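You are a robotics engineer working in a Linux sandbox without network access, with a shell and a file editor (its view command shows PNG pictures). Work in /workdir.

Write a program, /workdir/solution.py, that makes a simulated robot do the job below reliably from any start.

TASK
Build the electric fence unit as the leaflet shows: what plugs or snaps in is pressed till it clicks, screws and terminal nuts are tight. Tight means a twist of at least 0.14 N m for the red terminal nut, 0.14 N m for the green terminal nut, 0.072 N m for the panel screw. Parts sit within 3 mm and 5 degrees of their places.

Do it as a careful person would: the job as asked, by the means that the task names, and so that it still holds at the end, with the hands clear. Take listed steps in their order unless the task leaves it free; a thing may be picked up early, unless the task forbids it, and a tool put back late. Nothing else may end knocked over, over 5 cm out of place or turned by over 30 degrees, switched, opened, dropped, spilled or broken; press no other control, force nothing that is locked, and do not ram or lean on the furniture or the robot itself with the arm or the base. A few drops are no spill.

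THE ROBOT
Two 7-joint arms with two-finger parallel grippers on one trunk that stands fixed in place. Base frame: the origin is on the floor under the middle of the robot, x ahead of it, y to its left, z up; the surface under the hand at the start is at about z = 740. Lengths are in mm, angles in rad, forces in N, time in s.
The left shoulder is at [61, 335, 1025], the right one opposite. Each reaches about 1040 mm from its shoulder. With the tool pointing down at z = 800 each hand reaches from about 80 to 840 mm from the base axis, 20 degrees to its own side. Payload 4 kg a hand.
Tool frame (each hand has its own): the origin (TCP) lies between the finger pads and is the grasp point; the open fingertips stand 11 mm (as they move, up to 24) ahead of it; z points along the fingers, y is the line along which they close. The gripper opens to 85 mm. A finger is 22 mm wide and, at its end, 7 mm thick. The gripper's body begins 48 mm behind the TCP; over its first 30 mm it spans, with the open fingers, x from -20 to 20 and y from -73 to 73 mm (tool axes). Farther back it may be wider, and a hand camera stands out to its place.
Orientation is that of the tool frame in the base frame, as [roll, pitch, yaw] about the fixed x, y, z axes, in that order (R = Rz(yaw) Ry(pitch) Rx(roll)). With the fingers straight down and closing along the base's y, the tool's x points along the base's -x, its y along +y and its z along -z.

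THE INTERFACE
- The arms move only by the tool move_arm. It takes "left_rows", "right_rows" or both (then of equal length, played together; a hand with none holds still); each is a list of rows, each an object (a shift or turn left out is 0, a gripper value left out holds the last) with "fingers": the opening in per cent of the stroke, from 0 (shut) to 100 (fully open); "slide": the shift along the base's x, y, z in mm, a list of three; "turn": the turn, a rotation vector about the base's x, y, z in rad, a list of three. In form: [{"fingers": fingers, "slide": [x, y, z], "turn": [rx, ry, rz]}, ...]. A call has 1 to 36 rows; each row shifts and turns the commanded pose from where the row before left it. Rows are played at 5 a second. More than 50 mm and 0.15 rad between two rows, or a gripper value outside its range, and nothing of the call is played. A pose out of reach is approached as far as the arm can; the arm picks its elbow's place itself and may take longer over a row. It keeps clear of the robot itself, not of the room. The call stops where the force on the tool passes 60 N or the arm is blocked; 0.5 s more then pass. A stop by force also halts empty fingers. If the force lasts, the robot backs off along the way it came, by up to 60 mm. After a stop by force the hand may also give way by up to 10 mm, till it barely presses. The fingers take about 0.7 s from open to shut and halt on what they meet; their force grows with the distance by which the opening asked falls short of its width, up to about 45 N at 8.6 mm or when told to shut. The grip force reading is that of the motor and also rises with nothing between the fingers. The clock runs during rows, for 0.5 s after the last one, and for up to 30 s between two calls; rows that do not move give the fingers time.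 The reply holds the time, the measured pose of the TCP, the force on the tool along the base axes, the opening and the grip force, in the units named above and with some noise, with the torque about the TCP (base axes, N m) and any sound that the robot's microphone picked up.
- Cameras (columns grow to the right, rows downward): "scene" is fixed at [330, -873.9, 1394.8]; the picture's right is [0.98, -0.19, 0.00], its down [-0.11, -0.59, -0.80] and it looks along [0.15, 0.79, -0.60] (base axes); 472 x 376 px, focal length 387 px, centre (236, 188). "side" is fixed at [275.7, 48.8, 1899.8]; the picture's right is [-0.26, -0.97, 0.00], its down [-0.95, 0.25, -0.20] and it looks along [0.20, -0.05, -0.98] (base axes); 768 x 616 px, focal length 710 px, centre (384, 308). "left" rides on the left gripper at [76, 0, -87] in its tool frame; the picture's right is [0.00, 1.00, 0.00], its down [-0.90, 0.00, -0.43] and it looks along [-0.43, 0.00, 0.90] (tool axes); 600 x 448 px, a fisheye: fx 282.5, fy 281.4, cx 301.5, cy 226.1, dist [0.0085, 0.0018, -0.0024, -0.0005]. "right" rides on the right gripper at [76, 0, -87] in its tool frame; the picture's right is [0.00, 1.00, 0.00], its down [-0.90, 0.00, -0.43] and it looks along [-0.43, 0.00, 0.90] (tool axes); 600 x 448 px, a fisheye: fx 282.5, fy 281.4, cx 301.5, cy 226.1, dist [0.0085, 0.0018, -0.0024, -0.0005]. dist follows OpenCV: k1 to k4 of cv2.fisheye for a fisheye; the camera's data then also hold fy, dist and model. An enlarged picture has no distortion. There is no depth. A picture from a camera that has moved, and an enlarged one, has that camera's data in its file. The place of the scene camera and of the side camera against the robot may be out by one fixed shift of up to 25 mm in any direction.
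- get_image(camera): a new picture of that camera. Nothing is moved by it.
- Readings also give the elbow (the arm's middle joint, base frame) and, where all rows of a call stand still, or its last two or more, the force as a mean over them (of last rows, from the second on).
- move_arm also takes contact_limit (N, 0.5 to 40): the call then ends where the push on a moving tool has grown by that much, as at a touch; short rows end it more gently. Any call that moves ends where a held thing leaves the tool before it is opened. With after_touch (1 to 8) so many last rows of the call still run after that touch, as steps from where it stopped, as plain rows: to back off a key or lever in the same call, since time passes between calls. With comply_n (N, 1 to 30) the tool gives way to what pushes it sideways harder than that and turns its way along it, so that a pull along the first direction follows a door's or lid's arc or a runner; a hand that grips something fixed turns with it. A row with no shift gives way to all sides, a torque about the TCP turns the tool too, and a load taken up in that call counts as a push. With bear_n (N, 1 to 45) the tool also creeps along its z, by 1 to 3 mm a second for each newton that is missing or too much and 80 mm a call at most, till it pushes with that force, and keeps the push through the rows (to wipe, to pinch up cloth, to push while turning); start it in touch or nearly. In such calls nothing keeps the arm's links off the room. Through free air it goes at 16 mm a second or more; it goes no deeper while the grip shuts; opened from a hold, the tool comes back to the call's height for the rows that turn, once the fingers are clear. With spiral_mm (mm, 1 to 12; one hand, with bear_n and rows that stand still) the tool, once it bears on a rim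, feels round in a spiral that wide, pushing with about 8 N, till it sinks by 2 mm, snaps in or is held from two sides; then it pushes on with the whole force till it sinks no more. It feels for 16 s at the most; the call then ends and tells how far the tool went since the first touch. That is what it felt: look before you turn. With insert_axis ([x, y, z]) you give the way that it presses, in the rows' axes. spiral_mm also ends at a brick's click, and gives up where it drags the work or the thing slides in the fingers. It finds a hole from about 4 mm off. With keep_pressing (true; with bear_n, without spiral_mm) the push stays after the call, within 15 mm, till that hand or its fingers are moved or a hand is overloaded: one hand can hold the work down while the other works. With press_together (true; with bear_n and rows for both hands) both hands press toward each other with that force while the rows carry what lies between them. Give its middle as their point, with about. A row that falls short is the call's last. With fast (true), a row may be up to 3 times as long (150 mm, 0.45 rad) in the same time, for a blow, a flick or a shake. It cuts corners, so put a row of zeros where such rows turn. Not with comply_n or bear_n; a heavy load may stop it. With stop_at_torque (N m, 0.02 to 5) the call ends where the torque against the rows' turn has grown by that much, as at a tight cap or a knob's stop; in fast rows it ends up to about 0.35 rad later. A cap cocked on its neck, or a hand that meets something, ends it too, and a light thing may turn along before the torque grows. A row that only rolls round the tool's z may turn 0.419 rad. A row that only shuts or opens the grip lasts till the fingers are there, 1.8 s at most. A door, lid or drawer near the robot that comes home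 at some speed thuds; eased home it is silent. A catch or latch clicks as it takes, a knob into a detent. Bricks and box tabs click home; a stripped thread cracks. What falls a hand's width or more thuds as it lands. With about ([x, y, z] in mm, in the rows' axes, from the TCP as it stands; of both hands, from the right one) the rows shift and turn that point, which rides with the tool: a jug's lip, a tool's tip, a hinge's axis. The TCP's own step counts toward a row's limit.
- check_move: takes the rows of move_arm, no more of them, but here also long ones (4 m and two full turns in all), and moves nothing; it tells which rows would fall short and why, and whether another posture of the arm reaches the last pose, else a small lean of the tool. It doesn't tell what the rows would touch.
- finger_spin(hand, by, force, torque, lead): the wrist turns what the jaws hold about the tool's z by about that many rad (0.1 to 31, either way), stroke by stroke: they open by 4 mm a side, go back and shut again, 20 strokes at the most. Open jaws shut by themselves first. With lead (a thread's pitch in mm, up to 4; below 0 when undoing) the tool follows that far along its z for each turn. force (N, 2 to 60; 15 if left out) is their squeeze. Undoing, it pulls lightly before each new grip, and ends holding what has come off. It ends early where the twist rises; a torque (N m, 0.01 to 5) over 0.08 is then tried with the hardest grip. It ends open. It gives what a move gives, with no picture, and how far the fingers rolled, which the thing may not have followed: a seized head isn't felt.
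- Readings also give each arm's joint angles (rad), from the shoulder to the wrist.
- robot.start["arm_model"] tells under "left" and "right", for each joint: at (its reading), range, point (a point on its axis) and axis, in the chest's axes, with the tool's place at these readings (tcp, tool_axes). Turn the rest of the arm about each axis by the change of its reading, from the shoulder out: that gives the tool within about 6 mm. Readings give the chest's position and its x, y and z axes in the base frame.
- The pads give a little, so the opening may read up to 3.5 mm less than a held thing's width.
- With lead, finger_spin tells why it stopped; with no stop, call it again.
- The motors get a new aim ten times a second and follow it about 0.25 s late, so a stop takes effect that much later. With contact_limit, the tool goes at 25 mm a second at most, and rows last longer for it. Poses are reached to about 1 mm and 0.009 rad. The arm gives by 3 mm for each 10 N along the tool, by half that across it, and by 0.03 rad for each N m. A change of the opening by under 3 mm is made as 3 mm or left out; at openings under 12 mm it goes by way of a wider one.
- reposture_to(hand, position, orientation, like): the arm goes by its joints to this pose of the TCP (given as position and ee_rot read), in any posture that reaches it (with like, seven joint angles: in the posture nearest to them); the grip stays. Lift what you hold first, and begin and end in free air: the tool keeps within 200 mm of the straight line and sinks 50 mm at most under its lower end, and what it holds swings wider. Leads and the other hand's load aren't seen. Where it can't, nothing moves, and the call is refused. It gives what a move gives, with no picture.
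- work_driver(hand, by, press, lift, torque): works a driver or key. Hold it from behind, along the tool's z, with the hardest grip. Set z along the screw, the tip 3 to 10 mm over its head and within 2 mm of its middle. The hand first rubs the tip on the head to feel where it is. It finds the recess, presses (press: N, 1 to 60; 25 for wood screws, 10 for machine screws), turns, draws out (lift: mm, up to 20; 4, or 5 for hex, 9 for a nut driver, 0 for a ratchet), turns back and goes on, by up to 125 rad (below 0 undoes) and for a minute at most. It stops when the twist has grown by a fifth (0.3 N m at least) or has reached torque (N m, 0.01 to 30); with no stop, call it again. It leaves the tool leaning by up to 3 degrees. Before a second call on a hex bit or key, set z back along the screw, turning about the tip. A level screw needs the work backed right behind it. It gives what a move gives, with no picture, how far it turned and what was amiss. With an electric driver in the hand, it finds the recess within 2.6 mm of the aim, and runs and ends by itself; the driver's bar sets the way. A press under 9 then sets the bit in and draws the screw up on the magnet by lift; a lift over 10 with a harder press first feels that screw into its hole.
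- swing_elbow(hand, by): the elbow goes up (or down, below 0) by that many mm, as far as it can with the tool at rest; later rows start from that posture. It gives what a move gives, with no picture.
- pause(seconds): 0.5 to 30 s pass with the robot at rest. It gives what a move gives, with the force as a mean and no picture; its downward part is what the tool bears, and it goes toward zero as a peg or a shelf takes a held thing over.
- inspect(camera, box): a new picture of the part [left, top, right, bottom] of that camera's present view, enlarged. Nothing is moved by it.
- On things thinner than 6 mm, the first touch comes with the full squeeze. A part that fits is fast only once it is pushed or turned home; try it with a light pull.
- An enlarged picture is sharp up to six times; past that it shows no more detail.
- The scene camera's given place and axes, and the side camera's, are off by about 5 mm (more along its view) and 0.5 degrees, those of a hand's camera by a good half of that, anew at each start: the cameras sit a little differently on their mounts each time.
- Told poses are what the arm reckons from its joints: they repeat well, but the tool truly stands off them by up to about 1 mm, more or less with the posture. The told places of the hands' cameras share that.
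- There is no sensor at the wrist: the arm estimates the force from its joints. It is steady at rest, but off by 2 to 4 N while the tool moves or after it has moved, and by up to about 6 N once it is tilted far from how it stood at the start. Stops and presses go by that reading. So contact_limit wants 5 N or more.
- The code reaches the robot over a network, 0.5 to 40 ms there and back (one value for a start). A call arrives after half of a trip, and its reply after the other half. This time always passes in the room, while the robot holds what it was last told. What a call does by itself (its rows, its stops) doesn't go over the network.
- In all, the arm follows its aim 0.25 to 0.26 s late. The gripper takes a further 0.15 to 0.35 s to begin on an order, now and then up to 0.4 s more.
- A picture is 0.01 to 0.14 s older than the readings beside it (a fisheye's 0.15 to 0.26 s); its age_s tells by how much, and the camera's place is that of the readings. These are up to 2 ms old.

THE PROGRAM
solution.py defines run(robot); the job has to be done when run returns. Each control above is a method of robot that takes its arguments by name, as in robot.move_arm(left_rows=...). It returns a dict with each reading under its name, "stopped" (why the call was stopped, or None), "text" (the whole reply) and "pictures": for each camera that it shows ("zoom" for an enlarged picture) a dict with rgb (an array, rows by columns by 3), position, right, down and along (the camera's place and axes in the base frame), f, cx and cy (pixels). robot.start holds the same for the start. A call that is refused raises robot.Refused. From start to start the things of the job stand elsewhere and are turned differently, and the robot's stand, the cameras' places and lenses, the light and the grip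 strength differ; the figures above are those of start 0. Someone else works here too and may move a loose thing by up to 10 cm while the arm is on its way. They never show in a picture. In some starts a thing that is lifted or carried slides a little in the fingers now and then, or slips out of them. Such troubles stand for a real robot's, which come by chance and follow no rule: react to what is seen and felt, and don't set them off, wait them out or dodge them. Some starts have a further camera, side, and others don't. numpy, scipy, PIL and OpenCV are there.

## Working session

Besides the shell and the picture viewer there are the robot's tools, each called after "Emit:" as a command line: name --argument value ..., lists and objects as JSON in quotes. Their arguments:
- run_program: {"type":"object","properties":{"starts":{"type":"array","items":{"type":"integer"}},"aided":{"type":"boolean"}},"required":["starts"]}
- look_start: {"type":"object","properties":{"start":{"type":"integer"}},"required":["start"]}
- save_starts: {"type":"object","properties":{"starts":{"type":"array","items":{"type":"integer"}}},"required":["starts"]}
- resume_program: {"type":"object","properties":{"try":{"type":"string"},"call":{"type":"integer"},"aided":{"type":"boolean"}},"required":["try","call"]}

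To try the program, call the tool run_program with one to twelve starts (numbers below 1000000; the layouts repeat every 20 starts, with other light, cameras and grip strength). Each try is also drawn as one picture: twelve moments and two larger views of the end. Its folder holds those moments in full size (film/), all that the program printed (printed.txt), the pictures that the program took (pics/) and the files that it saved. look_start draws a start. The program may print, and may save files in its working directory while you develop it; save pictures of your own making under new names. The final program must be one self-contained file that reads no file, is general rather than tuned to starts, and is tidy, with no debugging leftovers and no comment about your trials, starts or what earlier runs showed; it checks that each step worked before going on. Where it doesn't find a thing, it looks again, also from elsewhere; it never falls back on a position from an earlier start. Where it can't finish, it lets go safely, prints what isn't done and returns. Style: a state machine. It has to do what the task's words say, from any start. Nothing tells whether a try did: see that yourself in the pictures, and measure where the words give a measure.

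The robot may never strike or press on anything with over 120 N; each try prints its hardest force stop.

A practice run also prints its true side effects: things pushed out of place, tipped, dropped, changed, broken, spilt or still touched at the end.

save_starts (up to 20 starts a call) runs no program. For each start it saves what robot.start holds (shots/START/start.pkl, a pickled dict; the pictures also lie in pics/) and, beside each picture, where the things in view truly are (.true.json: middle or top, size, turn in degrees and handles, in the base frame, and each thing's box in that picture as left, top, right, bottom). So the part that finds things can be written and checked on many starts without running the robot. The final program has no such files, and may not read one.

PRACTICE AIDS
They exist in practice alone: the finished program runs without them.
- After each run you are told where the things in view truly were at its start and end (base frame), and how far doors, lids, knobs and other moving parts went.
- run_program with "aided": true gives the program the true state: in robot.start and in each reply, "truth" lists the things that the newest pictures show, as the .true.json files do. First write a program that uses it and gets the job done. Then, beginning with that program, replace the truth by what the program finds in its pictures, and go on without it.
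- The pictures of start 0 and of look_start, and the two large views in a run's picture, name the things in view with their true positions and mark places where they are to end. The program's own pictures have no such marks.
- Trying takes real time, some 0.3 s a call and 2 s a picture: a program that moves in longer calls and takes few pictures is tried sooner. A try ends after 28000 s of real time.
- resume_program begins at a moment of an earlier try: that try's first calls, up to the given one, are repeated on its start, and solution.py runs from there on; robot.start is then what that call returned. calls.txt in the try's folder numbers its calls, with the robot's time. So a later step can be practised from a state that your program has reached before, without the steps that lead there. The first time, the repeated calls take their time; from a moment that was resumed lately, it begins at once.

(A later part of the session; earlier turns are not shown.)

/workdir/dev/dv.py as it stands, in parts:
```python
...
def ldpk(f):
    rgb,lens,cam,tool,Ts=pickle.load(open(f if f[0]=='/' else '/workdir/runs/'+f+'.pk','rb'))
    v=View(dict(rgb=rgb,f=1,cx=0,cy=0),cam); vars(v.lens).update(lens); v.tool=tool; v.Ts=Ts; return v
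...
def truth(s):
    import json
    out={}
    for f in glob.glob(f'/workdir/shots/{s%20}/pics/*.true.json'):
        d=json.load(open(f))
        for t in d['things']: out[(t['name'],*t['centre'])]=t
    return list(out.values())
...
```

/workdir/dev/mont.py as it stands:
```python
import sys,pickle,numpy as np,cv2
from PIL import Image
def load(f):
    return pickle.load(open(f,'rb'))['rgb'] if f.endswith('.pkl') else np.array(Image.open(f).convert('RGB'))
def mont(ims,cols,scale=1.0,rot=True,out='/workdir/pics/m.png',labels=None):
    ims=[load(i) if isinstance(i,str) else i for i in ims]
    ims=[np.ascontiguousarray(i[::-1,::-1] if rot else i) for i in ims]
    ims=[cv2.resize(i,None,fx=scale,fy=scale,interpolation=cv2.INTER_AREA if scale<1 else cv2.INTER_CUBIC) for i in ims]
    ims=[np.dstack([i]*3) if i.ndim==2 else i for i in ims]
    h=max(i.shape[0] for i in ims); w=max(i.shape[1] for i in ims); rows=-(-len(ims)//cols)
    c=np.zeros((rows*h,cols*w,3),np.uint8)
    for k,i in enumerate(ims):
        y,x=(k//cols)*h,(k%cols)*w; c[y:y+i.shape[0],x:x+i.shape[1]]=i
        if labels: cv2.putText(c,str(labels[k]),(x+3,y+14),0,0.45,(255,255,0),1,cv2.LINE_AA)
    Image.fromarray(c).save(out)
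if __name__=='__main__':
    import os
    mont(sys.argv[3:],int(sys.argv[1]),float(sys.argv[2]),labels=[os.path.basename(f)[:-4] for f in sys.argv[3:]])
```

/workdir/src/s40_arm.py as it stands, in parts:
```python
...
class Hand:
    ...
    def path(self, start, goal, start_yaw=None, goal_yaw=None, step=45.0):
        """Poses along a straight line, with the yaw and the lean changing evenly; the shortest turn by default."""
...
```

View /workdir/pics/m.png

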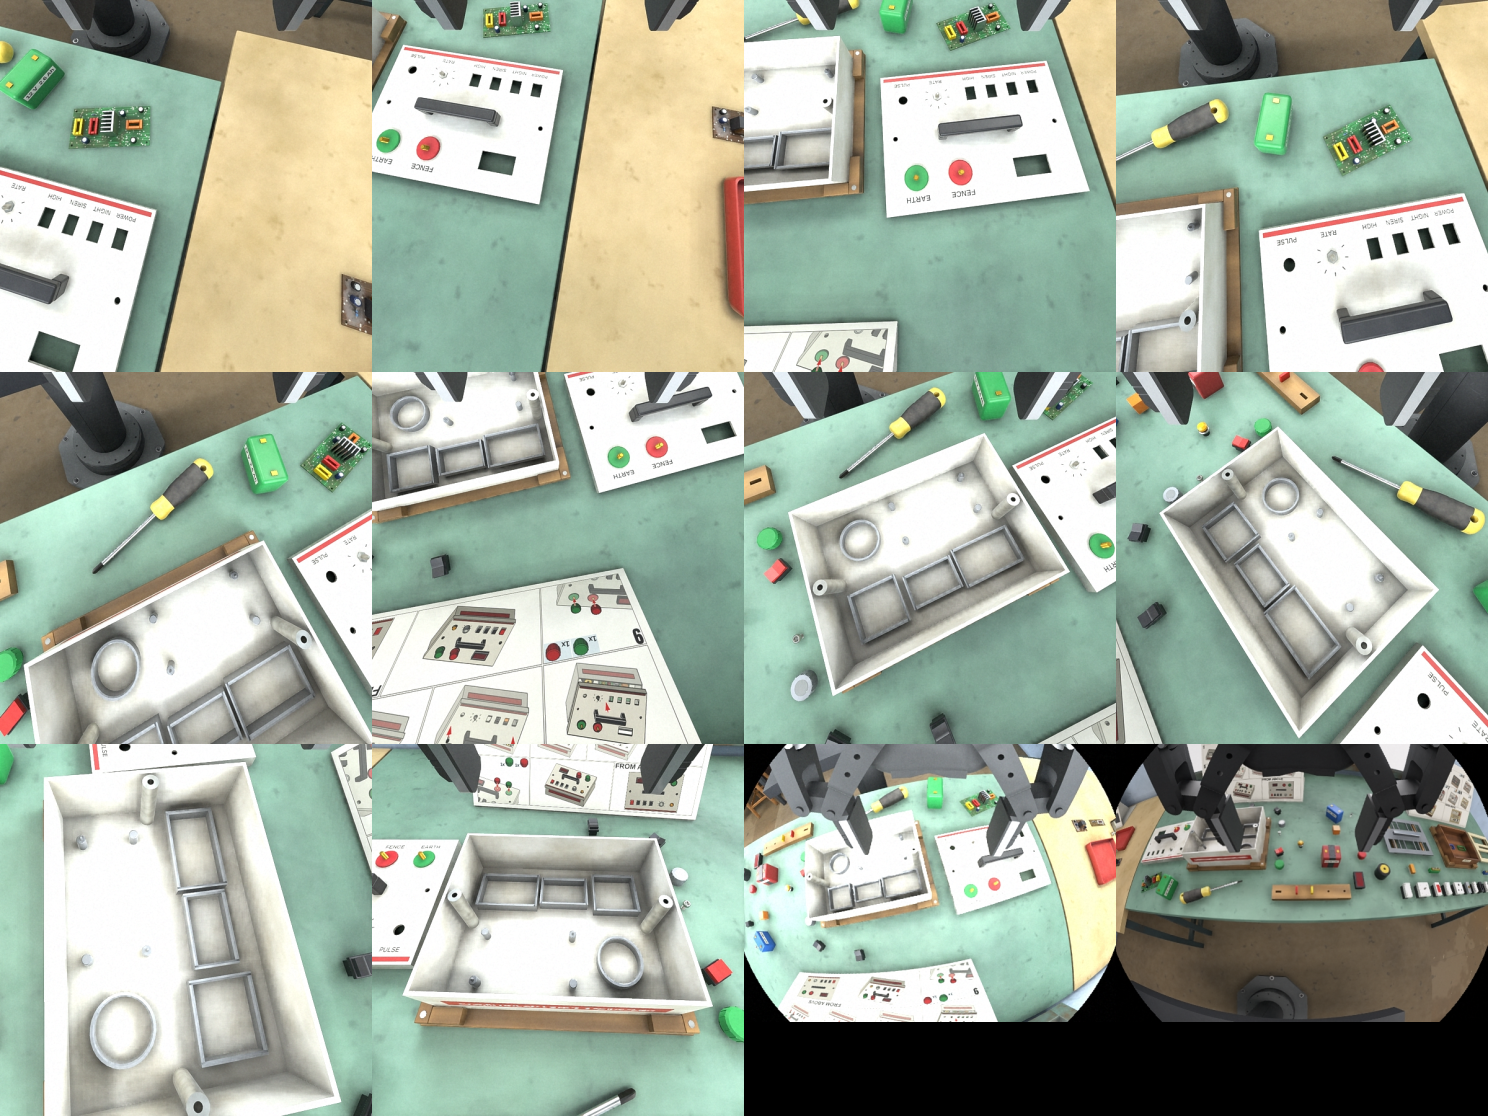

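Emit:
run_program --starts '[21,22,23,24,25,27,28,29,30]' --aided true

```text
start 21: the program ran to its end; ended at 79 s after 53 calls; force stops 0; side effects: none; picture: runs/021_start21/film.png
truly, at the start (base frame, mm): battery pack middle [499.0, 264.0, 767.0], turned -82.0 degrees; pulse capacitor middle [833.0, -180.0, 764.0], turned 172.0 degrees; pulse transformer middle [460.0, -341.0, 766.0], turned -73.0 degrees; round siren middle [740.0, -75.0, 758.0], turned 100.0 degrees; control board middle [506.0, 382.0, 756.0], turned 42.0 degrees; fence unit panel middle [726.0, 414.0, 766.0], turned 1.0 degrees; plug-in relay middle [656.0, -257.0, 754.0], turned 134.0 degrees; red fuse middle [465.0, -125.0, 759.0], turned -90.0 degrees; yellow fuse middle [465.0, -165.0, 759.0], turned -90.0 degrees; panel screw middle [504.0, -27.0, 748.0], turned 10.0 degrees; panel screw middle [544.0, -72.0, 748.0], turned -37.0 degrees; rocker switch middle [524.0, -153.0, 752.0], turned 140.0 degrees; rocker switch middle [428.0, 38.0, 752.0], turned -4.0 degrees; rocker switch middle [722.0, -167.0, 752.0], turned -62.0 degrees; rocker switch middle [612.0, -112.0, 752.0], turned 41.0 degrees; voltage display middle [727.0, -265.0, 750.0], turned -126.0 degrees
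truly, at the end (base frame, mm): battery pack middle [499.0, 264.0, 767.0], turned -82.0 degrees; pulse capacitor middle [833.0, -180.0, 764.0], turned 172.0 degrees; pulse transformer middle [460.0, -341.0, 766.0], turned -73.0 degrees; round siren middle [740.0, -75.0, 758.0], turned 100.0 degrees; control board middle [506.0, 382.0, 756.0], turned 42.0 degrees; fence unit panel middle [726.0, 414.0, 766.0], turned 1.0 degrees; plug-in relay middle [656.0, -257.0, 754.0], turned 134.0 degrees; red fuse middle [465.0, -125.0, 759.0], turned -90.0 degrees; yellow fuse middle [465.0, -165.0, 759.0], turned -90.0 degrees; panel screw middle [504.0, -27.0, 748.0], turned 10.0 degrees; panel screw middle [544.0, -72.0, 748.0], turned -37.0 degrees; rocker switch middle [524.0, -153.0, 752.0], turned 140.0 degrees; rocker switch middle [428.0, 38.0, 752.0], turned -4.0 degrees; rocker switch middle [722.0, -167.0, 752.0], turned -62.0 degrees; rocker switch middle [612.0, -112.0, 752.0], turned 41.0 degrees; voltage display middle [727.0, -265.0, 750.0], turned -126.0 degrees

start 22: the program ran to its end; ended at 77 s after 53 calls; force stops 0; side effects: none; picture: runs/021_start22/film.png
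truly, at the start (base frame, mm): battery pack middle [499.0, 293.0, 767.0], turned -150.0 degrees; pulse capacitor middle [665.0, -239.0, 764.0], turned 100.0 degrees; pulse transformer middle [814.0, -214.0, 766.0], turned 129.0 degrees; round siren middle [831.0, -420.0, 758.0], turned -8.0 degrees; control board middle [476.0, 464.0, 756.0], turned -13.0 degrees; fence unit panel middle [655.0, 333.0, 766.0], turned -89.0 degrees; plug-in relay middle [823.0, -120.0, 754.0], turned -84.0 degrees; red fuse middle [465.0, -175.0, 759.0], turned -90.0 degrees; yellow fuse middle [465.0, -215.0, 759.0], turned -90.0 degrees; panel screw middle [530.0, 134.0, 748.0], turned -140.0 degrees; panel screw middle [424.0, -48.0, 748.0], turned -15.0 degrees; rocker switch middle [472.0, -352.0, 752.0], turned -117.0 degrees; rocker switch middle [527.0, -194.0, 752.0], turned 76.0 degrees; rocker switch middle [562.0, -153.0, 752.0], turned 121.0 degrees; rocker switch middle [602.0, -233.0, 752.0], turned -10.0 degrees; voltage display middle [617.0, -372.0, 750.0], turned 73.0 degrees
truly, at the end (base frame, mm): battery pack middle [499.0, 293.0, 767.0], turned -150.0 degrees; pulse capacitor middle [665.0, -239.0, 764.0], turned 100.0 degrees; pulse transformer middle [814.0, -214.0, 766.0], turned 129.0 degrees; round siren middle [831.0, -420.0, 758.0], turned -8.0 degrees; control board middle [476.0, 464.0, 756.0], turned -13.0 degrees; fence unit panel middle [655.0, 333.0, 766.0], turned -89.0 degrees; plug-in relay middle [823.0, -120.0, 754.0], turned -84.0 degrees; red fuse middle [465.0, -175.0, 759.0], turned -90.0 degrees; yellow fuse middle [465.0, -215.0, 759.0], turned -90.0 degrees; panel screw middle [530.0, 134.0, 748.0], turned -140.0 degrees;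 panel screw middle [424.0, -48.0, 748.0], turned -15.0 degrees; rocker switch middle [472.0, -352.0, 752.0], turned -117.0 degrees; rocker switch middle [527.0, -194.0, 752.0], turned 76.0 degrees; rocker switch middle [562.0, -153.0, 752.0], turned 121.0 degrees; rocker switch middle [602.0, -233.0, 752.0], turned -10.0 degrees; voltage display middle [617.0, -372.0, 750.0], turned 73.0 degrees

start 23: the program ran to its end; ended at 79 s after 53 calls; force stops 0; side effects: none; picture: runs/021_start23/film.png
truly, at the start (base frame, mm): battery pack middle [501.0, 140.0, 767.0], turned -17.0 degrees; pulse capacitor middle [674.0, 20.0, 764.0], turned -65.0 degrees; pulse transformer middle [607.0, -468.0, 766.0], turned -161.0 degrees; round siren middle [507.0, -450.0, 758.0], turned 102.0 degrees; control board middle [409.0, 237.0, 756.0], turned -91.0 degrees; fence unit panel middle [606.0, 318.0, 766.0], turned 16.0 degrees; plug-in relay middle [422.0, -286.0, 754.0], turned 10.0 degrees; red fuse middle [365.0, -275.0, 759.0], turned -90.0 degrees; yellow fuse middle [365.0, -315.0, 759.0], turned -90.0 degrees; panel screw middle [484.0, -394.0, 748.0], turned 28.0 degrees; panel screw middle [302.0, -217.0, 748.0], turned -46.0 degrees; rocker switch middle [706.0, -76.0, 752.0], turned -4.0 degrees; rocker switch middle [458.0, -508.0, 752.0], turned -46.0 degrees; rocker switch middle [326.0, -80.0, 752.0], turned 171.0 degrees; rocker switch middle [504.0, -358.0, 752.0], turned -10.0 degrees; voltage display middle [548.0, -291.0, 750.0], turned 60.0 degrees
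truly, at the end (base frame, mm): battery pack middle [501.0, 140.0, 767.0], turned -17.0 degrees; pulse capacitor middle [674.0, 20.0, 764.0], turned -65.0 degrees; pulse transformer middle [607.0, -468.0, 766.0], turned -161.0 degrees; round siren middle [507.0, -450.0, 758.0], turned 102.0 degrees; control board middle [409.0, 237.0, 756.0], turned -91.0 degrees; fence unit panel middle [606.0, 318.0, 766.0], turned 16.0 degrees; plug-in relay middle [422.0, -286.0, 754.0], turned 10.0 degrees; red fuse middle [365.0, -275.0, 759.0], turned -90.0 degrees; yellow fuse middle [365.0, -315.0, 759.0], turned -90.0 degrees; panel screw middle [484.0, -394.0, 748.0], turned 28.0 degrees; panel screw middle [302.0, -217.0, 748.0], turned -46.0 degrees; rocker switch middle [706.0, -76.0, 752.0], turned -4.0 degrees; rocker switch middle [458.0, -508.0, 752.0], turned -46.0 degrees; rocker switch middle [326.0, -80.0, 752.0], turned 171.0 degrees; rocker switch middle [504.0, -358.0, 752.0], turned -10.0 degrees; voltage display middle [548.0, -291.0, 750.0], turned 60.0 degrees

start 24: the program ran to its end; ended at 75 s after 53 calls; force stops 0; side effects: none; picture: runs/021_start24/film.png
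truly, at the start (base frame, mm): battery pack middle [416.0, 386.0, 767.0], turned 109.0 degrees; pulse capacitor middle [601.0, -104.0, 764.0], turned 30.0 degrees; pulse transformer middle [701.0, -170.0, 766.0], turned 10.0 degrees; round siren middle [807.0, -125.0, 758.0], turned 50.0 degrees; control board middle [392.0, 544.0, 756.0], turned -78.0 degrees; fence unit panel middle [642.0, 387.0, 766.0], turned -90.0 degrees; plug-in relay middle [382.0, -349.0, 754.0], turned 66.0 degrees; red fuse middle [415.0, -125.0, 759.0], turned -90.0 degrees; yellow fuse middle [415.0, -165.0, 759.0], turned -90.0 degrees; panel screw middle [600.0, -376.0, 748.0], turned 20.0 degrees; rocker switch middle [573.0, -299.0, 752.0], turned -50.0 degrees; rocker switch middle [482.0, -107.0, 752.0], turned -133.0 degrees; rocker switch middle [624.0, -290.0, 752.0], turned 2.0 degrees; rocker switch middle [516.0, -314.0, 752.0], turned 97.0 degrees; voltage display middle [522.0, -191.0, 750.0], turned -90.0 degrees; pulse lamp middle [467.0, -318.0, 752.0], turned -39.0 degrees
truly, at the end (base frame, mm): battery pack middle [416.0, 386.0, 767.0], turned 109.0 degrees; pulse capacitor middle [601.0, -104.0, 764.0], turned 30.0 degrees; pulse transformer middle [701.0, -170.0, 766.0], turned 10.0 degrees; round siren middle [807.0, -125.0, 758.0], turned 50.0 degrees; control board middle [392.0, 544.0, 756.0], turned -78.0 degrees; fence unit panel middle [642.0, 387.0, 766.0], turned -90.0 degrees; plug-in relay middle [382.0, -349.0, 754.0], turned 66.0 degrees; red fuse middle [415.0, -125.0, 759.0], turned -90.0 degrees; yellow fuse middle [415.0, -165.0, 759.0], turned -90.0 degrees; panel screw middle [532.0, -93.0, 748.0], turned 128.0 degrees; panel screw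 middle [600.0, -376.0, 748.0], turned 20.0 degrees; rocker switch middle [573.0, -299.0, 752.0], turned -50.0 degrees; rocker switch middle [482.0, -107.0, 752.0], turned -133.0 degrees; rocker switch middle [624.0, -290.0, 752.0], turned 2.0 degrees; rocker switch middle [516.0, -314.0, 752.0], turned 97.0 degrees; voltage display middle [522.0, -191.0, 750.0], turned -90.0 degrees

start 25: the program ran to its end; ended at 79 s after 53 calls; force stops 0; side effects: none; picture: runs/021_start25/film.png
truly, at the start (base frame, mm): battery pack middle [536.0, 185.0, 767.0], turned 167.0 degrees; pulse capacitor middle [719.0, -308.0, 764.0], turned -179.0 degrees; pulse transformer middle [418.0, -452.0, 766.0], turned 45.0 degrees; round siren middle [544.0, -234.0, 758.0], turned -17.0 degrees; control board middle [373.0, 294.0, 756.0], turned -163.0 degrees; fence unit panel middle [599.0, 377.0, 766.0], turned 155.0 degrees; plug-in relay middle [615.0, -172.0, 754.0], turned 67.0 degrees; red fuse middle [365.0, -225.0, 759.0], turned -90.0 degrees; yellow fuse middle [365.0, -265.0, 759.0], turned -90.0 degrees; panel screw middle [351.0, -468.0, 748.0], turned 14.0 degrees; rocker switch middle [609.0, -285.0, 752.0], turned 176.0 degrees; rocker switch middle [373.0, -114.0, 752.0], turned -35.0 degrees; rocker switch middle [417.0, -93.0, 752.0], turned -151.0 degrees; rocker switch middle [674.0, -401.0, 752.0], turned 129.0 degrees; voltage display middle [506.0, -383.0, 750.0], turned 58.0 degrees; pulse lamp middle [807.0, -378.0, 752.0], turned 162.0 degrees
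truly, at the end (base frame, mm): battery pack middle [536.0, 185.0, 767.0], turned 167.0 degrees; pulse capacitor middle [719.0, -308.0, 764.0], turned -179.0 degrees; pulse transformer middle [418.0, -452.0, 766.0], turned 45.0 degrees; round siren middle [544.0, -234.0, 758.0], turned -17.0 degrees; control board middle [373.0, 294.0, 756.0], turned -163.0 degrees; fence unit panel middle [599.0, 377.0, 766.0], turned 155.0 degrees; plug-in relay middle [615.0, -172.0, 754.0], turned 67.0 degrees; red fuse middle [365.0, -225.0, 759.0], turned -90.0 degrees; yellow fuse middle [365.0, -265.0, 759.0], turned -90.0 degrees; panel screw middle [566.0, -171.0, 748.0], turned -28.0 degrees; panel screw middle [351.0, -468.0, 748.0], turned 14.0 degrees; rocker switch middle [609.0, -285.0, 752.0], turned 176.0 degrees; rocker switch middle [373.0, -114.0, 752.0], turned -35.0 degrees; rocker switch middle [417.0, -93.0, 752.0], turned -151.0 degrees; rocker switch middle [674.0, -401.0, 752.0], turned 129.0 degrees; voltage display middle [506.0, -383.0, 750.0], turned 58.0 degrees

start 27: the program ran to its end; ended at 78 s after 53 calls; force stops 0; side effects: none; picture: runs/021_start27/film.png
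truly, at the start (base frame, mm): battery pack middle [387.0, 349.0, 767.0], turned -128.0 degrees; pulse capacitor middle [649.0, -35.0, 764.0], turned -11.0 degrees; pulse transformer middle [587.0, -285.0, 766.0], turned -124.0 degrees; round siren middle [688.0, -311.0, 758.0], turned 51.0 degrees; control board middle [449.0, 488.0, 756.0], turned 80.0 degrees; fence unit panel middle [606.0, 436.0, 766.0], turned 89.0 degrees; plug-in relay middle [313.0, 100.0, 754.0], turned -94.0 degrees; red fuse middle [365.0, -75.0, 759.0], turned -90.0 degrees; yellow fuse middle [365.0, -115.0, 759.0], turned -90.0 degrees; panel screw middle [490.0, -267.0, 748.0], turned 149.0 degrees; rocker switch middle [670.0, 105.0, 752.0], turned -115.0 degrees; rocker switch middle [331.0, -341.0, 752.0], turned 102.0 degrees; rocker switch middle [789.0, -201.0, 752.0], turned -108.0 degrees; rocker switch middle [496.0, -214.0, 752.0], turned -47.0 degrees; voltage display middle [527.0, -105.0, 750.0], turned -5.0 degrees; pulse lamp middle [328.0, -18.0, 752.0], turned -127.0 degrees
truly, at the end (base frame, mm): battery pack middle [387.0, 349.0, 767.0], turned -128.0 degrees; pulse capacitor middle [649.0, -35.0, 764.0], turned -11.0 degrees; pulse transformer middle [587.0, -285.0, 766.0], turned -124.0 degrees; round siren middle [688.0, -311.0, 758.0], turned 51.0 degrees; control board middle [449.0, 488.0, 756.0], turned 80.0 degrees; fence unit panel middle [606.0, 436.0, 766.0], turned 89.0 degrees; plug-in relay middle [313.0, 100.0, 754.0], turned -94.0 degrees; red fuse middle [365.0, -75.0, 759.0], turned -90.0 degrees; yellow fuse middle [365.0, -115.0, 759.0], turned -90.0 degrees; panel screw middle [539.0, -42.0, 748.0], turned 150.0 degrees; panel screw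 middle [490.0, -267.0, 748.0], turned 149.0 degrees; rocker switch middle [670.0, 105.0, 752.0], turned -115.0 degrees; rocker switch middle [331.0, -341.0, 752.0], turned 102.0 degrees; rocker switch middle [789.0, -201.0, 752.0], turned -108.0 degrees; rocker switch middle [496.0, -214.0, 752.0], turned -47.0 degrees; voltage display middle [527.0, -105.0, 750.0], turned -5.0 degrees

start 28: the program ran to its end; ended at 77 s after 53 calls; force stops 0; side effects: none; picture: runs/021_start28/film.png
truly, at the start (base frame, mm): battery pack middle [502.0, 320.0, 767.0], turned -7.0 degrees; pulse capacitor middle [546.0, -334.0, 764.0], turned 179.0 degrees; pulse transformer middle [661.0, -205.0, 766.0], turned -150.0 degrees; round siren middle [784.0, -280.0, 758.0], turned 40.0 degrees; control board middle [514.0, 499.0, 756.0], turned -46.0 degrees; fence unit panel middle [701.0, 379.0, 766.0], turned 102.0 degrees; plug-in relay middle [793.0, -135.0, 754.0], turned 137.0 degrees; red fuse middle [515.0, -125.0, 759.0], turned -90.0 degrees; yellow fuse middle [515.0, -165.0, 759.0], turned -90.0 degrees; panel screw middle [630.0, -314.0, 748.0], turned -129.0 degrees; rocker switch middle [886.0, -365.0, 752.0], turned 158.0 degrees; rocker switch middle [593.0, -283.0, 752.0], turned -47.0 degrees; rocker switch middle [643.0, -81.0, 752.0], turned -96.0 degrees; rocker switch middle [683.0, -126.0, 752.0], turned 167.0 degrees; voltage display middle [589.0, -79.0, 750.0], turned -83.0 degrees; pulse lamp middle [651.0, -278.0, 752.0], turned -178.0 degrees
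truly, at the end (base frame, mm): battery pack middle [502.0, 320.0, 767.0], turned -7.0 degrees; pulse capacitor middle [546.0, -334.0, 764.0], turned 179.0 degrees; pulse transformer middle [661.0, -205.0, 766.0], turned -150.0 degrees; round siren middle [784.0, -280.0, 758.0], turned 40.0 degrees; control board middle [514.0, 499.0, 756.0], turned -46.0 degrees; fence unit panel middle [701.0, 379.0, 766.0], turned 102.0 degrees; plug-in relay middle [793.0, -135.0, 754.0], turned 137.0 degrees; red fuse middle [515.0, -125.0, 759.0], turned -90.0 degrees; yellow fuse middle [515.0, -165.0, 759.0], turned -90.0 degrees; panel screw middle [630.0, -314.0, 748.0], turned -129.0 degrees; panel screw middle [791.0, -60.0, 748.0], turned -46.0 degrees; rocker switch middle [886.0, -365.0, 752.0], turned 158.0 degrees; rocker switch middle [593.0, -283.0, 752.0], turned -47.0 degrees; rocker switch middle [643.0, -81.0, 752.0], turned -96.0 degrees; rocker switch middle [683.0, -126.0, 752.0], turned 167.0 degrees; voltage display middle [589.0, -79.0, 750.0], turned -83.0 degrees

start 29: the program ran to its end; ended at 76 s after 53 calls; force stops 0; side effects: none; picture: runs/021_start29/film.png
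truly, at the start (base frame, mm): battery pack middle [501.0, 314.0, 767.0], turned -114.0 degrees; pulse capacitor middle [693.0, -151.0, 764.0], turned 66.0 degrees; pulse transformer middle [745.0, -244.0, 766.0], turned -69.0 degrees; round siren middle [845.0, -341.0, 758.0], turned -67.0 degrees; control board middle [490.0, 470.0, 756.0], turned -165.0 degrees; fence unit panel middle [679.0, 403.0, 766.0], turned -85.0 degrees; plug-in relay middle [566.0, -305.0, 754.0], turned 105.0 degrees; red fuse middle [465.0, -125.0, 759.0], turned -90.0 degrees; yellow fuse middle [465.0, -165.0, 759.0], turned -90.0 degrees; panel screw middle [413.0, -197.0, 748.0], turned -135.0 degrees; panel screw middle [618.0, -88.0, 748.0], turned -163.0 degrees; rocker switch middle [571.0, -72.0, 752.0], turned -6.0 degrees; rocker switch middle [517.0, 179.0, 752.0], turned -117.0 degrees; rocker switch middle [509.0, -35.0, 752.0], turned 62.0 degrees; rocker switch middle [617.0, -359.0, 752.0], turned -14.0 degrees; voltage display middle [538.0, -437.0, 750.0], turned -136.0 degrees
truly, at the end (base frame, mm): battery pack middle [501.0, 314.0, 767.0], turned -114.0 degrees; pulse capacitor middle [693.0, -151.0, 764.0], turned 66.0 degrees; pulse transformer middle [745.0, -244.0, 766.0], turned -69.0 degrees; round siren middle [845.0, -341.0, 758.0], turned -67.0 degrees; control board middle [490.0, 470.0, 756.0], turned -165.0 degrees; fence unit panel middle [679.0, 403.0, 766.0], turned -85.0 degrees; plug-in relay middle [566.0, -305.0, 754.0], turned 105.0 degrees; red fuse middle [465.0, -125.0, 759.0], turned -90.0 degrees; yellow fuse middle [465.0, -165.0, 759.0], turned -90.0 degrees; panel screw middle [413.0, -197.0, 748.0], turned -135.0 degrees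; panel screw middle [618.0, -88.0, 748.0], turned -163.0 degrees; rocker switch middle [571.0, -72.0, 752.0], turned -6.0 degrees; rocker switch middle [517.0, 179.0, 752.0], turned -117.0 degrees; rocker switch middle [509.0, -35.0, 752.0], turned 62.0 degrees; rocker switch middle [617.0, -359.0, 752.0], turned -14.0 degrees; voltage display middle [538.0, -437.0, 750.0], turned -136.0 degrees

start 30: the program ran to its end; ended at 78 s after 53 calls; force stops 0; side effects: none; picture: runs/021_start30/film.png
truly, at the start (base frame, mm): battery pack middle [620.0, 174.0, 767.0], turned 135.0 degrees; pulse capacitor middle [693.0, -520.0, 764.0], turned -13.0 degrees; pulse transformer middle [778.0, -308.0, 766.0], turned -93.0 degrees; round siren middle [607.0, -498.0, 758.0], turned 85.0 degrees; control board middle [574.0, 331.0, 756.0], turned -35.0 degrees; fence unit panel middle [822.0, 341.0, 766.0], turned 112.0 degrees; plug-in relay middle [536.0, 122.0, 754.0], turned 4.0 degrees; red fuse middle [515.0, -275.0, 759.0], turned -90.0 degrees; yellow fuse middle [515.0, -315.0, 759.0], turned -90.0 degrees; panel screw middle [470.0, -176.0, 748.0], turned -27.0 degrees; panel screw middle [626.0, -344.0, 748.0], turned -162.0 degrees; rocker switch middle [764.0, -225.0, 752.0], turned 37.0 degrees; rocker switch middle [759.0, -388.0, 752.0], turned 12.0 degrees; rocker switch middle [842.0, -457.0, 752.0], turned -11.0 degrees; rocker switch middle [699.0, -430.0, 752.0], turned -28.0 degrees; voltage display middle [685.0, -324.0, 750.0], turned 107.0 degrees
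truly, at the end (base frame, mm): battery pack middle [620.0, 174.0, 767.0], turned 135.0 degrees; pulse capacitor middle [693.0, -520.0, 764.0], turned -13.0 degrees; pulse transformer middle [778.0, -308.0, 766.0], turned -93.0 degrees; round siren middle [607.0, -498.0, 758.0], turned 85.0 degrees; control board middle [574.0, 331.0, 756.0], turned -35.0 degrees; fence unit panel middle [822.0, 341.0, 766.0], turned 112.0 degrees; plug-in relay middle [536.0, 122.0, 754.0], turned 4.0 degrees; red fuse middle [515.0, -275.0, 759.0], turned -90.0 degrees; yellow fuse middle [515.0, -315.0, 759.0], turned -90.0 degrees; panel screw middle [470.0, -176.0, 748.0], turned -27.0 degrees; panel screw middle [626.0, -344.0, 748.0], turned -162.0 degrees; rocker switch middle [764.0, -225.0, 752.0], turned 37.0 degrees; rocker switch middle [759.0, -388.0, 752.0], turned 12.0 degrees; rocker switch middle [842.0, -457.0, 752.0], turned -11.0 degrees; rocker switch middle [699.0, -430.0, 752.0], turned -28.0 degrees; voltage display middle [685.0, -324.0, 750.0], turned 107.0 degrees
```

```bash
cd /workdir; ls runs/006_start0/*.pkl | xargs -n1 basename | tr '\n' ' '; echo; for r in 009 013 014 018; do ls runs/${r}_start0/ | grep -E 'pk' | tr '\n' ' '; echo; done; cat dev/pfit.py; cat dev/fit_housing.py
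```

```text
h0.pkl h1.pkl h2.pkl h3.pkl h4.pkl h5.pkl leaf.pkl p0o.pkl p0t.pkl p10o.pkl p10t.pkl p11o.pkl p11t.pkl p12o.pkl p12t.pkl p13o.pkl p13t.pkl p14o.pkl p14t.pkl p15o.pkl p15t.pkl p16o.pkl p16t.pkl p17o.pkl p17t.pkl p1o.pkl p1t.pkl p2o.pkl p2t.pkl p3o.pkl p3t.pkl p4o.pkl p4t.pkl p5o.pkl p5t.pkl p6o.pkl p6t.pkl p7o.pkl p7t.pkl p8o.pkl p8t.pkl p9o.pkl p9t.pkl q0o.pkl q0t.pkl q1o.pkl q1t.pkl q2o.pkl q2t.pkl 
display_0.pk display_1.pk display_2.pk display_own.pk fuse_0.pk fuse_1.pk fuse_2.pk fuse_own.pk knob_0.pk knob_1.pk knob_2.pk knob_own.pk lamp_0.pk lamp_1.pk lamp_2.pk lamp_own.pk nut_0.pk nut_1.pk nut_2.pk nut_own.pk relay_0.pk relay_1.pk relay_2.pk relay_own.pk rocker_0.pk rocker_1.pk rocker_2.pk rocker_own.pk screw_0.pk screw_1.pk screw_2.pk screw_own.pk siren_0.pk siren_1.pk siren_2.pk siren_own.pk 
bat_a.pk bat_b.pk bat_c.pk bat_d.pk board_a.pk board_b.pk board_c.pk end1.pk end2.pk end3.pk panel_a.pk panel_b.pk panel_c.pk relay_a.pk relay_b.pk relay_c.pk relay_d.pk rf_a.pk rf_b.pk rf_c.pk rf_d.pk siren_a.pk siren_b.pk siren_c.pk trafo_a.pk trafo_b.pk trafo_c.pk yf_a.pk yf_b.pk yf_c.pk yf_d.pk 
end3.pk knob_a.pk knob_b.pk knob_c.pk lamp_a.pk lamp_b.pk lamp_c.pk nut_a.pk nut_b.pk nut_c.pk nut_d.pk nut_f0.pk nut_f1.pk rocker_a.pk rocker_b.pk rocker_c.pk screw_a.pk screw_b.pk screw_c.pk screw_d.pk screw_e.pk screw_f0.pk screw_f1.pk 
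disp_a.pk disp_b.pk disp_c.pk end3.pk nut_f0.pk rocker2_a.pk rocker2_b.pk rocker2_c.pk rocker_a.pk rocker_b.pk rocker_c.pk screw_b.pk screw_c.pk screw_d.pk screw_f0.pk screw_f1.pk screw_f2.pk 
from dv import *
def dim_fit(views,build,p,free,T,reaches=(4,3,2,2),cam_free=False,pose_sp=(5,5,5,.02,.02,.05),verbose=True,px=4):
    """fit model dimensions: edges keep their order under small changes, so use finite differences on the edge table"""
    p=dict(p)
    for reach in reaches:
        m=build(p); os_=[Outline(v,m,T,px).snap(reach) for v in views]
        a,b=m.edges[:,:3],m.edges[:,3:6]; D=[]
        idx=[]
        for o in os_:
            t=np.clip(((o.points[:,None]-a)*(b-a)).sum(-1)/((b-a)**2).sum(-1),0,1)
            d=np.linalg.norm(o.points[:,None]-(a+t[...,None]*(b-a)),axis=-1); e=d.argmin(1); idx.append((e,t[np.arange(len(e)),e]))
        allp=np.vstack([a,b])
        for k in free:
            q=dict(p); q[k]+=0.02; m2=build(q); p2=np.vstack([m2.edges[:,:3],m2.edges[:,3:6]])
            from scipy.spatial import cKDTree
            j=cKDTree(p2).query(allp)[1]; dp=(p2[j]-allp)/0.02; dp[np.linalg.norm(dp,axis=1)>4]=0
            D.append([dp[e]*(1-t[:,None])+dp[len(a)+e]*t[:,None] for e,t in idx])
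        base=[o.points.copy() for o in os_]
        Ds=[np.stack([D[k][i] for k in range(len(free))],-1) for i in range(len(os_))]
        def f(x):
            out=[]
            for o,b0,dd in zip(os_,base,Ds):
                o.points=b0+dd@x[12:]; out.append(o.misses(T@pose(x[:3],x[3:6]),o.view.camera@pose(x[6:9],x[9:12])))
            return np.concatenate(out)
        sp=list(pose_sp)+([3,3,3,.01,.01,.01] if cam_free else [0]*6)+[2]*len(free)
        x=robust_fit(f,np.concatenate([o.weights for o in os_]),np.zeros(len(sp)),sp,max(reach/2,.7),3)
        r=f(x); T=T@pose(x[:3],x[3:6])
        for v in views: v.camera=v.camera@pose(x[6:9],x[9:12])
        for k,d in zip(free,x[12:]): p[k]+=d
    if verbose: print('T',T[:3,3],round(yaw_of(T)/DEG,2),'lean',round(lean_of(T)/DEG,2),'mad',np.median(abs(r)).round(2),' '.join(f'{k}={p[k]:.2f}' for k in free))
    return p,T
from dv import *
P0=dict(sx=170,sy=240,rim=83,wall=2.5,postx=0,posty=108,postd=13,holed=5,postz=83,
 ax=40,ay=65,bx=40,by=-5,cx=40,cy=-71,asx=46,asy=77,bsx=38,bsy=61,csx=52,csy=57,fw=3,fz=25,
 rx=-42,ry=-68,rdo=48,rdi=43,rz=22,s1x=-17,s1y=85,s2x=-65,s2y=-17,sd=7,sz=22)
def housing(p):
    g=type('P',(),p); m=[rectangle(g.sx,g.sy,g.rim),rectangle(g.sx-2*g.wall,g.sy-2*g.wall,g.rim)]
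    s=[box(g.wall,g.sy,8,g.rim,'w',(a*(g.sx-g.wall)/2,0),'none') for a in(1,-1)]+[box(g.sx,g.wall,8,g.rim,'w',(0,a*(g.sy-g.wall)/2),'none') for a in(1,-1)]
    for a in (1,-1):
        m+=[circle(g.holed,g.postz,(g.postx,a*g.posty)),circle(g.postd,g.postz,(g.postx,a*g.posty))]; s.append(turned([(g.postd,10),(g.postd,g.postz)],'w',(g.postx,a*g.posty),'none'))
    for k in 'abc':
        m+=[rectangle(p[k+'sx'],p[k+'sy'],g.fz,(p[k+'x'],p[k+'y']))]
    m+=[circle(g.rdo,g.rz,(g.rx,g.ry),24),circle(g.rdi,g.rz,(g.rx,g.ry),24)]
    m+=[circle(g.sd,g.sz,(g.s1x,g.s1y),12),circle(g.sd,g.sz,(g.s2x,g.s2y),12)]
    return Model(s,m)
def load(run,h,use_tcp=True):
    out=[]
    for f in sorted(glob.glob(f'/workdir/runs/{run}/c{h[0]}*.pk')):
        d=pickle.load(open(f,'rb')); tool=told(d['pic'])@inverse(MOUNT0)
        if use_tcp: tool[:3,3]=d['rd'][h+'_position']
        v=View(d['pic'],tool@MOUNT0); v.tool=tool; out.append(v)
    return out
def calib(views,model,T,reaches=(14,8,4,2,2)):
    x=np.zeros(12); sp=[20,20,20,.02,.02,.05,5,5,5,.02,.02,.02]
    for reach in reaches:
        Tn=T@pose(x[:3],x[3:6]); M=MOUNT0@pose(x[6:9],x[9:])
        for v in views: v.camera=v.tool@M
        os_=[Outline(v,model,Tn).snap(reach) for v in views]
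        f=lambda x:np.concatenate([o.misses(T@pose(x[:3],x[3:6]),o.view.tool@MOUNT0@pose(x[6:9],x[9:])) for o in os_])
        x=robust_fit(f,np.concatenate([o.weights for o in os_]),x,sp,max(reach/2,1))
    Tn=T@pose(x[:3],x[3:6]); M=MOUNT0@pose(x[6:9],x[9:])
    for v in views: v.camera=v.tool@M
    r=f(x); print('calib',Tn[:3,3],x[3:6]*1000,'mount',M[:3,3],x[9:]*1000,'mad',np.median(abs(r)).round(3),len(r))
    return Tn,M
if __name__=='__main__':
    m=housing(P0)
    m=Model(m.solids,[rectangle(170,240,83),rectangle(165,235,83)])
    for run,T in (('007_start0',flat_pose(590,-50,740)),('007_start1',flat_pose(640,100,740))):
      for h in ('right','left'):
        for u in (True,False):
            vs=load(run,h,u); Tn,M=calib(vs,m,T)
    vs=load('007_start0','right'); Tn,M=calib(vs,m,flat_pose(590,-50,740))
    mont([draw(v,[(housing(P0),Tn)],1.5) for v in vs[:4]],2,1)
```

```bash
cd /workdir; cat > /tmp/a.py <<'EOF'
import sys; sys.path.insert(0,'/workdir/dev')
from dv import *
names=['013_start0/'+n+'_a' for n in ('bat','trafo','siren','board','relay','rf')]+['014_start0/'+n+'_a' for n in ('knob','lamp','nut','screw')]+['018_start0/'+n+'_a' for n in ('disp','rocker')]
names2=[n[:-1]+'b' for n in names]
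vs=[ldpk(n) for n in names2]
print([v.rgb.shape for v in vs])
mont([cv2.resize((255*(v.rgb/255)**.8).astype(np.uint8),None,fx=450/max(v.rgb.shape),fy=450/max(v.rgb.shape),interpolation=cv2.INTER_AREA) for v in vs],4,1,rot=False)
EOF
python3 /tmp/a.py
```

```text
[(600, 600, 3), (600, 600, 3), (600, 600, 3), (600, 600, 3), (600, 600, 3), (600, 600, 3), (600, 600, 3), (600, 600, 3), (600, 600, 3), (600, 600, 3), (600, 600, 3), (600, 600, 3)]
```

View /workdir/pics/m.png

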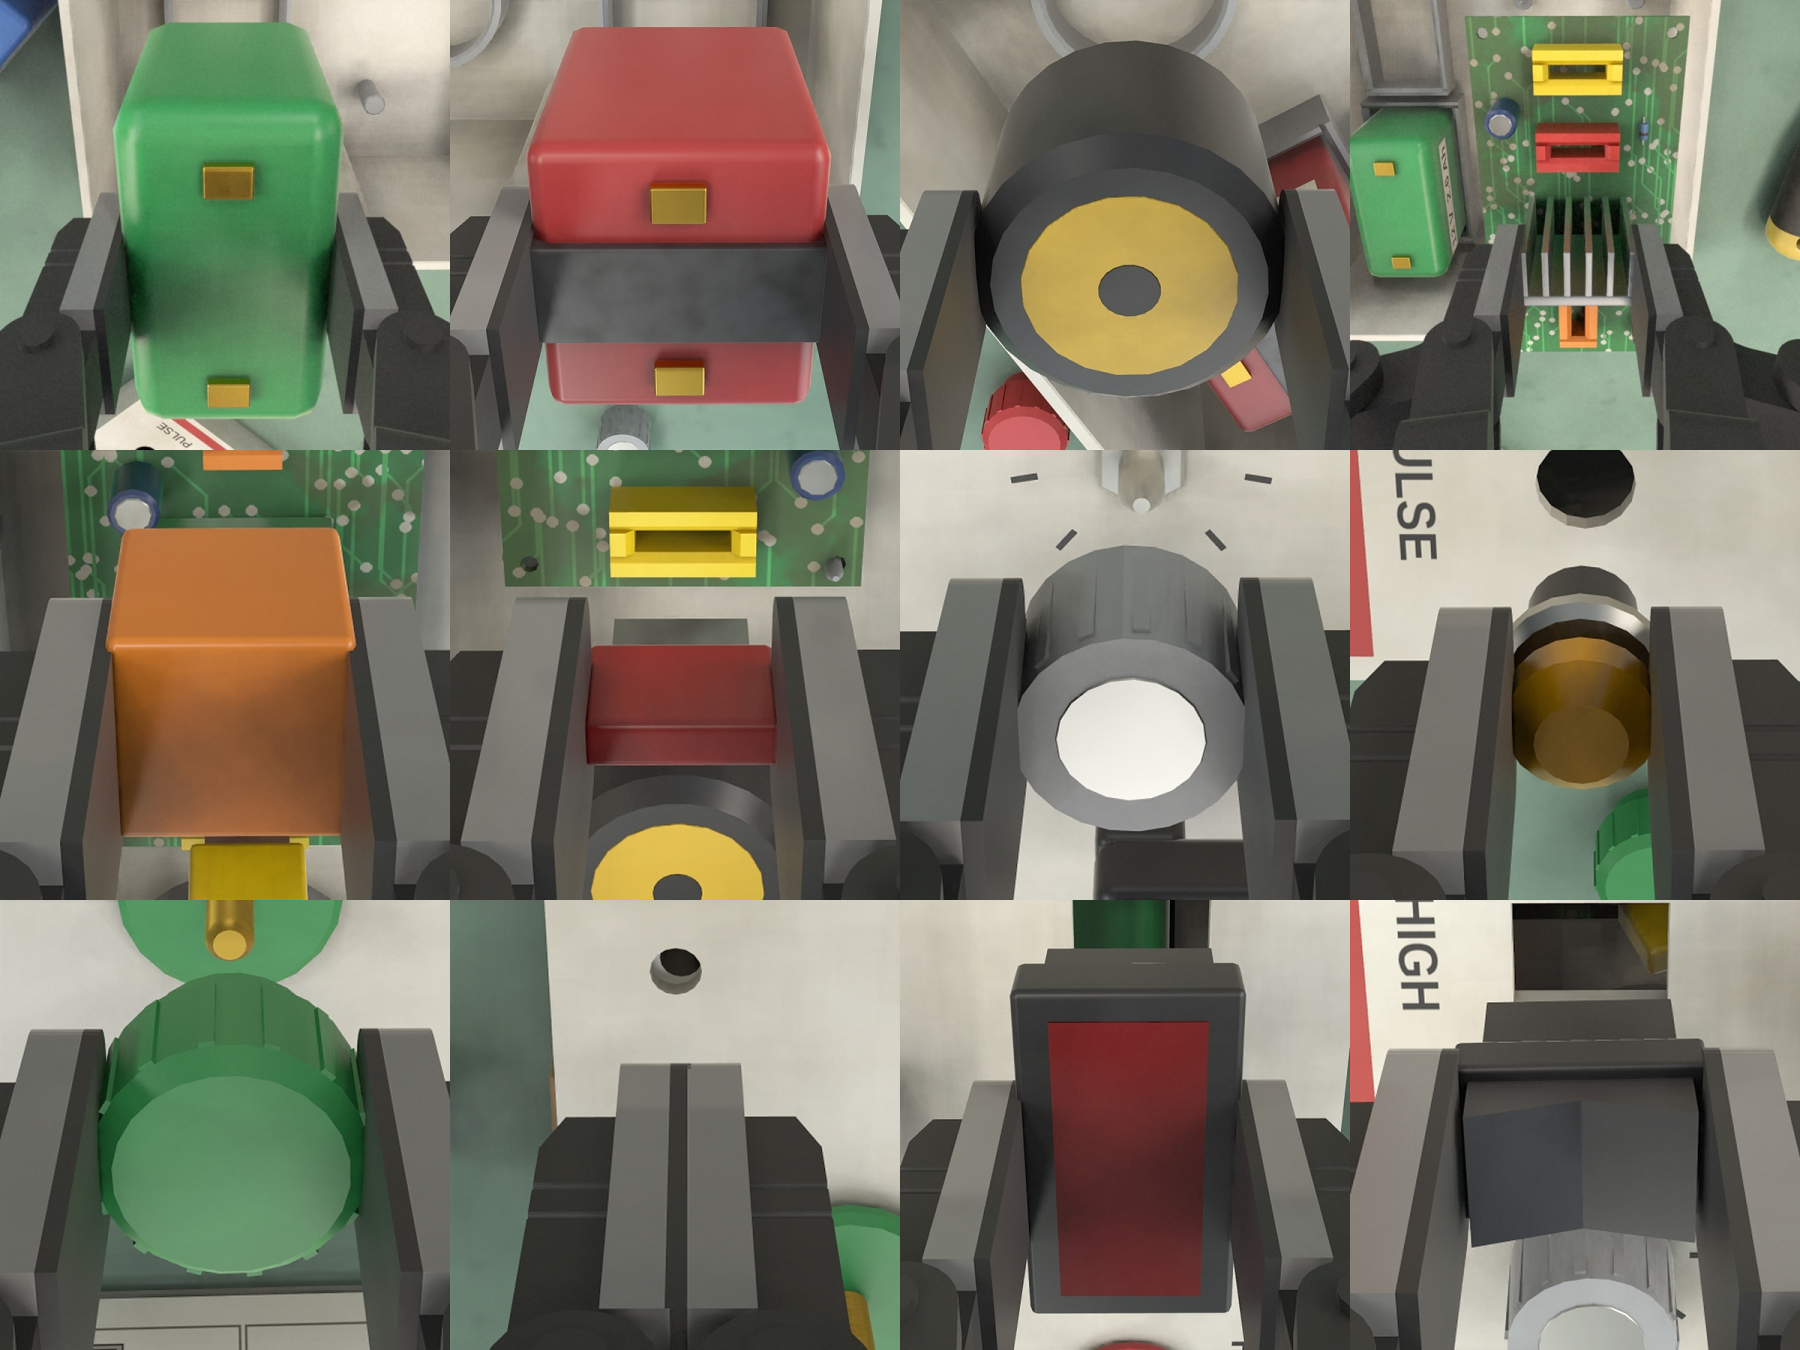

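```bash
cd /workdir; cat > /tmp/a.py <<'EOF'
import sys; sys.path.insert(0,'/workdir/dev')
from dv import *
for t in truth(0): print({k:v for k,v in t.items() if k not in('box',)})
EOF
python3 /tmp/a.py | cut -c1-220
```

```text
{'name': 'battery pack', 'centre': [439.0, 191.0, 767.0], 'size': [70.0, 38.0, 54.0], 'yaw': 95.0, 'tilt': 0, 'foot_top_z': [740.0, 794.0]}
{'name': 'pulse capacitor', 'centre': [723.0, 9.0, 764.0], 'size': [54.0, 30.0, 48.0], 'yaw': 47.0, 'tilt': 0, 'foot_top_z': [740.0, 788.0]}
{'name': 'pulse transformer', 'centre': [665.0, -491.0, 766.0], 'size': [50.0, 44.0, 53.0], 'yaw': -16.0, 'tilt': 0, 'foot_top_z': [740.0, 793.0]}
{'name': 'round siren', 'centre': [413.0, -490.0, 758.0], 'size': [42.0, 42.0, 36.0], 'yaw': -80.0, 'tilt': 0, 'foot_top_z': [740.0, 776.0]}
{'name': 'control board', 'centre': [418.0, 337.0, 756.0], 'size': [110.0, 56.0, 32.0], 'yaw': 69.0, 'tilt': 0, 'foot_top_z': [740.0, 772.0]}
{'name': 'fence unit panel', 'centre': [648.0, 346.0, 766.0], 'size': [248.0, 178.0, 52.0], 'yaw': -47.0, 'tilt': 0, 'foot_top_z': [740.0, 792.0]}
{'name': 'plug-in relay', 'centre': [474.0, -225.0, 754.0], 'size': [22.0, 22.0, 29.0], 'yaw': -34.0, 'tilt': 0, 'foot_top_z': [740.0, 769.0]}
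{'name': 'red fuse', 'centre': [415.0, -275.0, 759.0], 'size': [5.0, 19.0, 21.0], 'yaw': -90.0, 'tilt': 0, 'foot_top_z': [749.0, 770.0]}
{'name': 'yellow fuse', 'centre': [415.0, -315.0, 759.0], 'size': [5.0, 19.0, 21.0], 'yaw': -90.0, 'tilt': 0, 'foot_top_z': [749.0, 770.0]}
{'name': 'panel screw', 'centre': [594.0, -470.0, 748.0], 'size': [9.0, 9.0, 16.0], 'yaw': -163.0, 'tilt': 0, 'foot_top_z': [740.0, 756.0]}
{'name': 'rocker switch', 'centre': [619.0, -423.0, 752.0], 'size': [18.0, 24.0, 24.0], 'yaw': 12.0, 'tilt': 0, 'foot_top_z': [740.0, 764.0]}
{'name': 'rocker switch', 'centre': [606.0, -368.0, 752.0], 'size': [18.0, 24.0, 24.0], 'yaw': -163.0, 'tilt': 0, 'foot_top_z': [740.0, 764.0]}
{'name': 'rocker switch', 'centre': [462.0, -178.0, 752.0], 'size': [18.0, 24.0, 24.0], 'yaw': -90.0, 'tilt': 0, 'foot_top_z': [740.0, 764.0]}
{'name': 'rocker switch', 'centre': [463.0, -418.0, 752.0], 'size': [18.0, 24.0, 24.0], 'yaw': 128.0, 'tilt': 0, 'foot_top_z': [740.0, 764.0]}
{'name': 'voltage display', 'centre': [365.0, -282.0, 750.0], 'size': [50.0, 28.0, 21.0], 'yaw': 102.0, 'tilt': 0, 'foot_top_z': [740.0, 761.0]}
{'name': 'pulse lamp', 'centre': [573.0, -222.0, 752.0], 'size': [18.0, 18.0, 25.0], 'yaw': 73.0, 'tilt': 0, 'foot_top_z': [740.0, 765.0]}
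```

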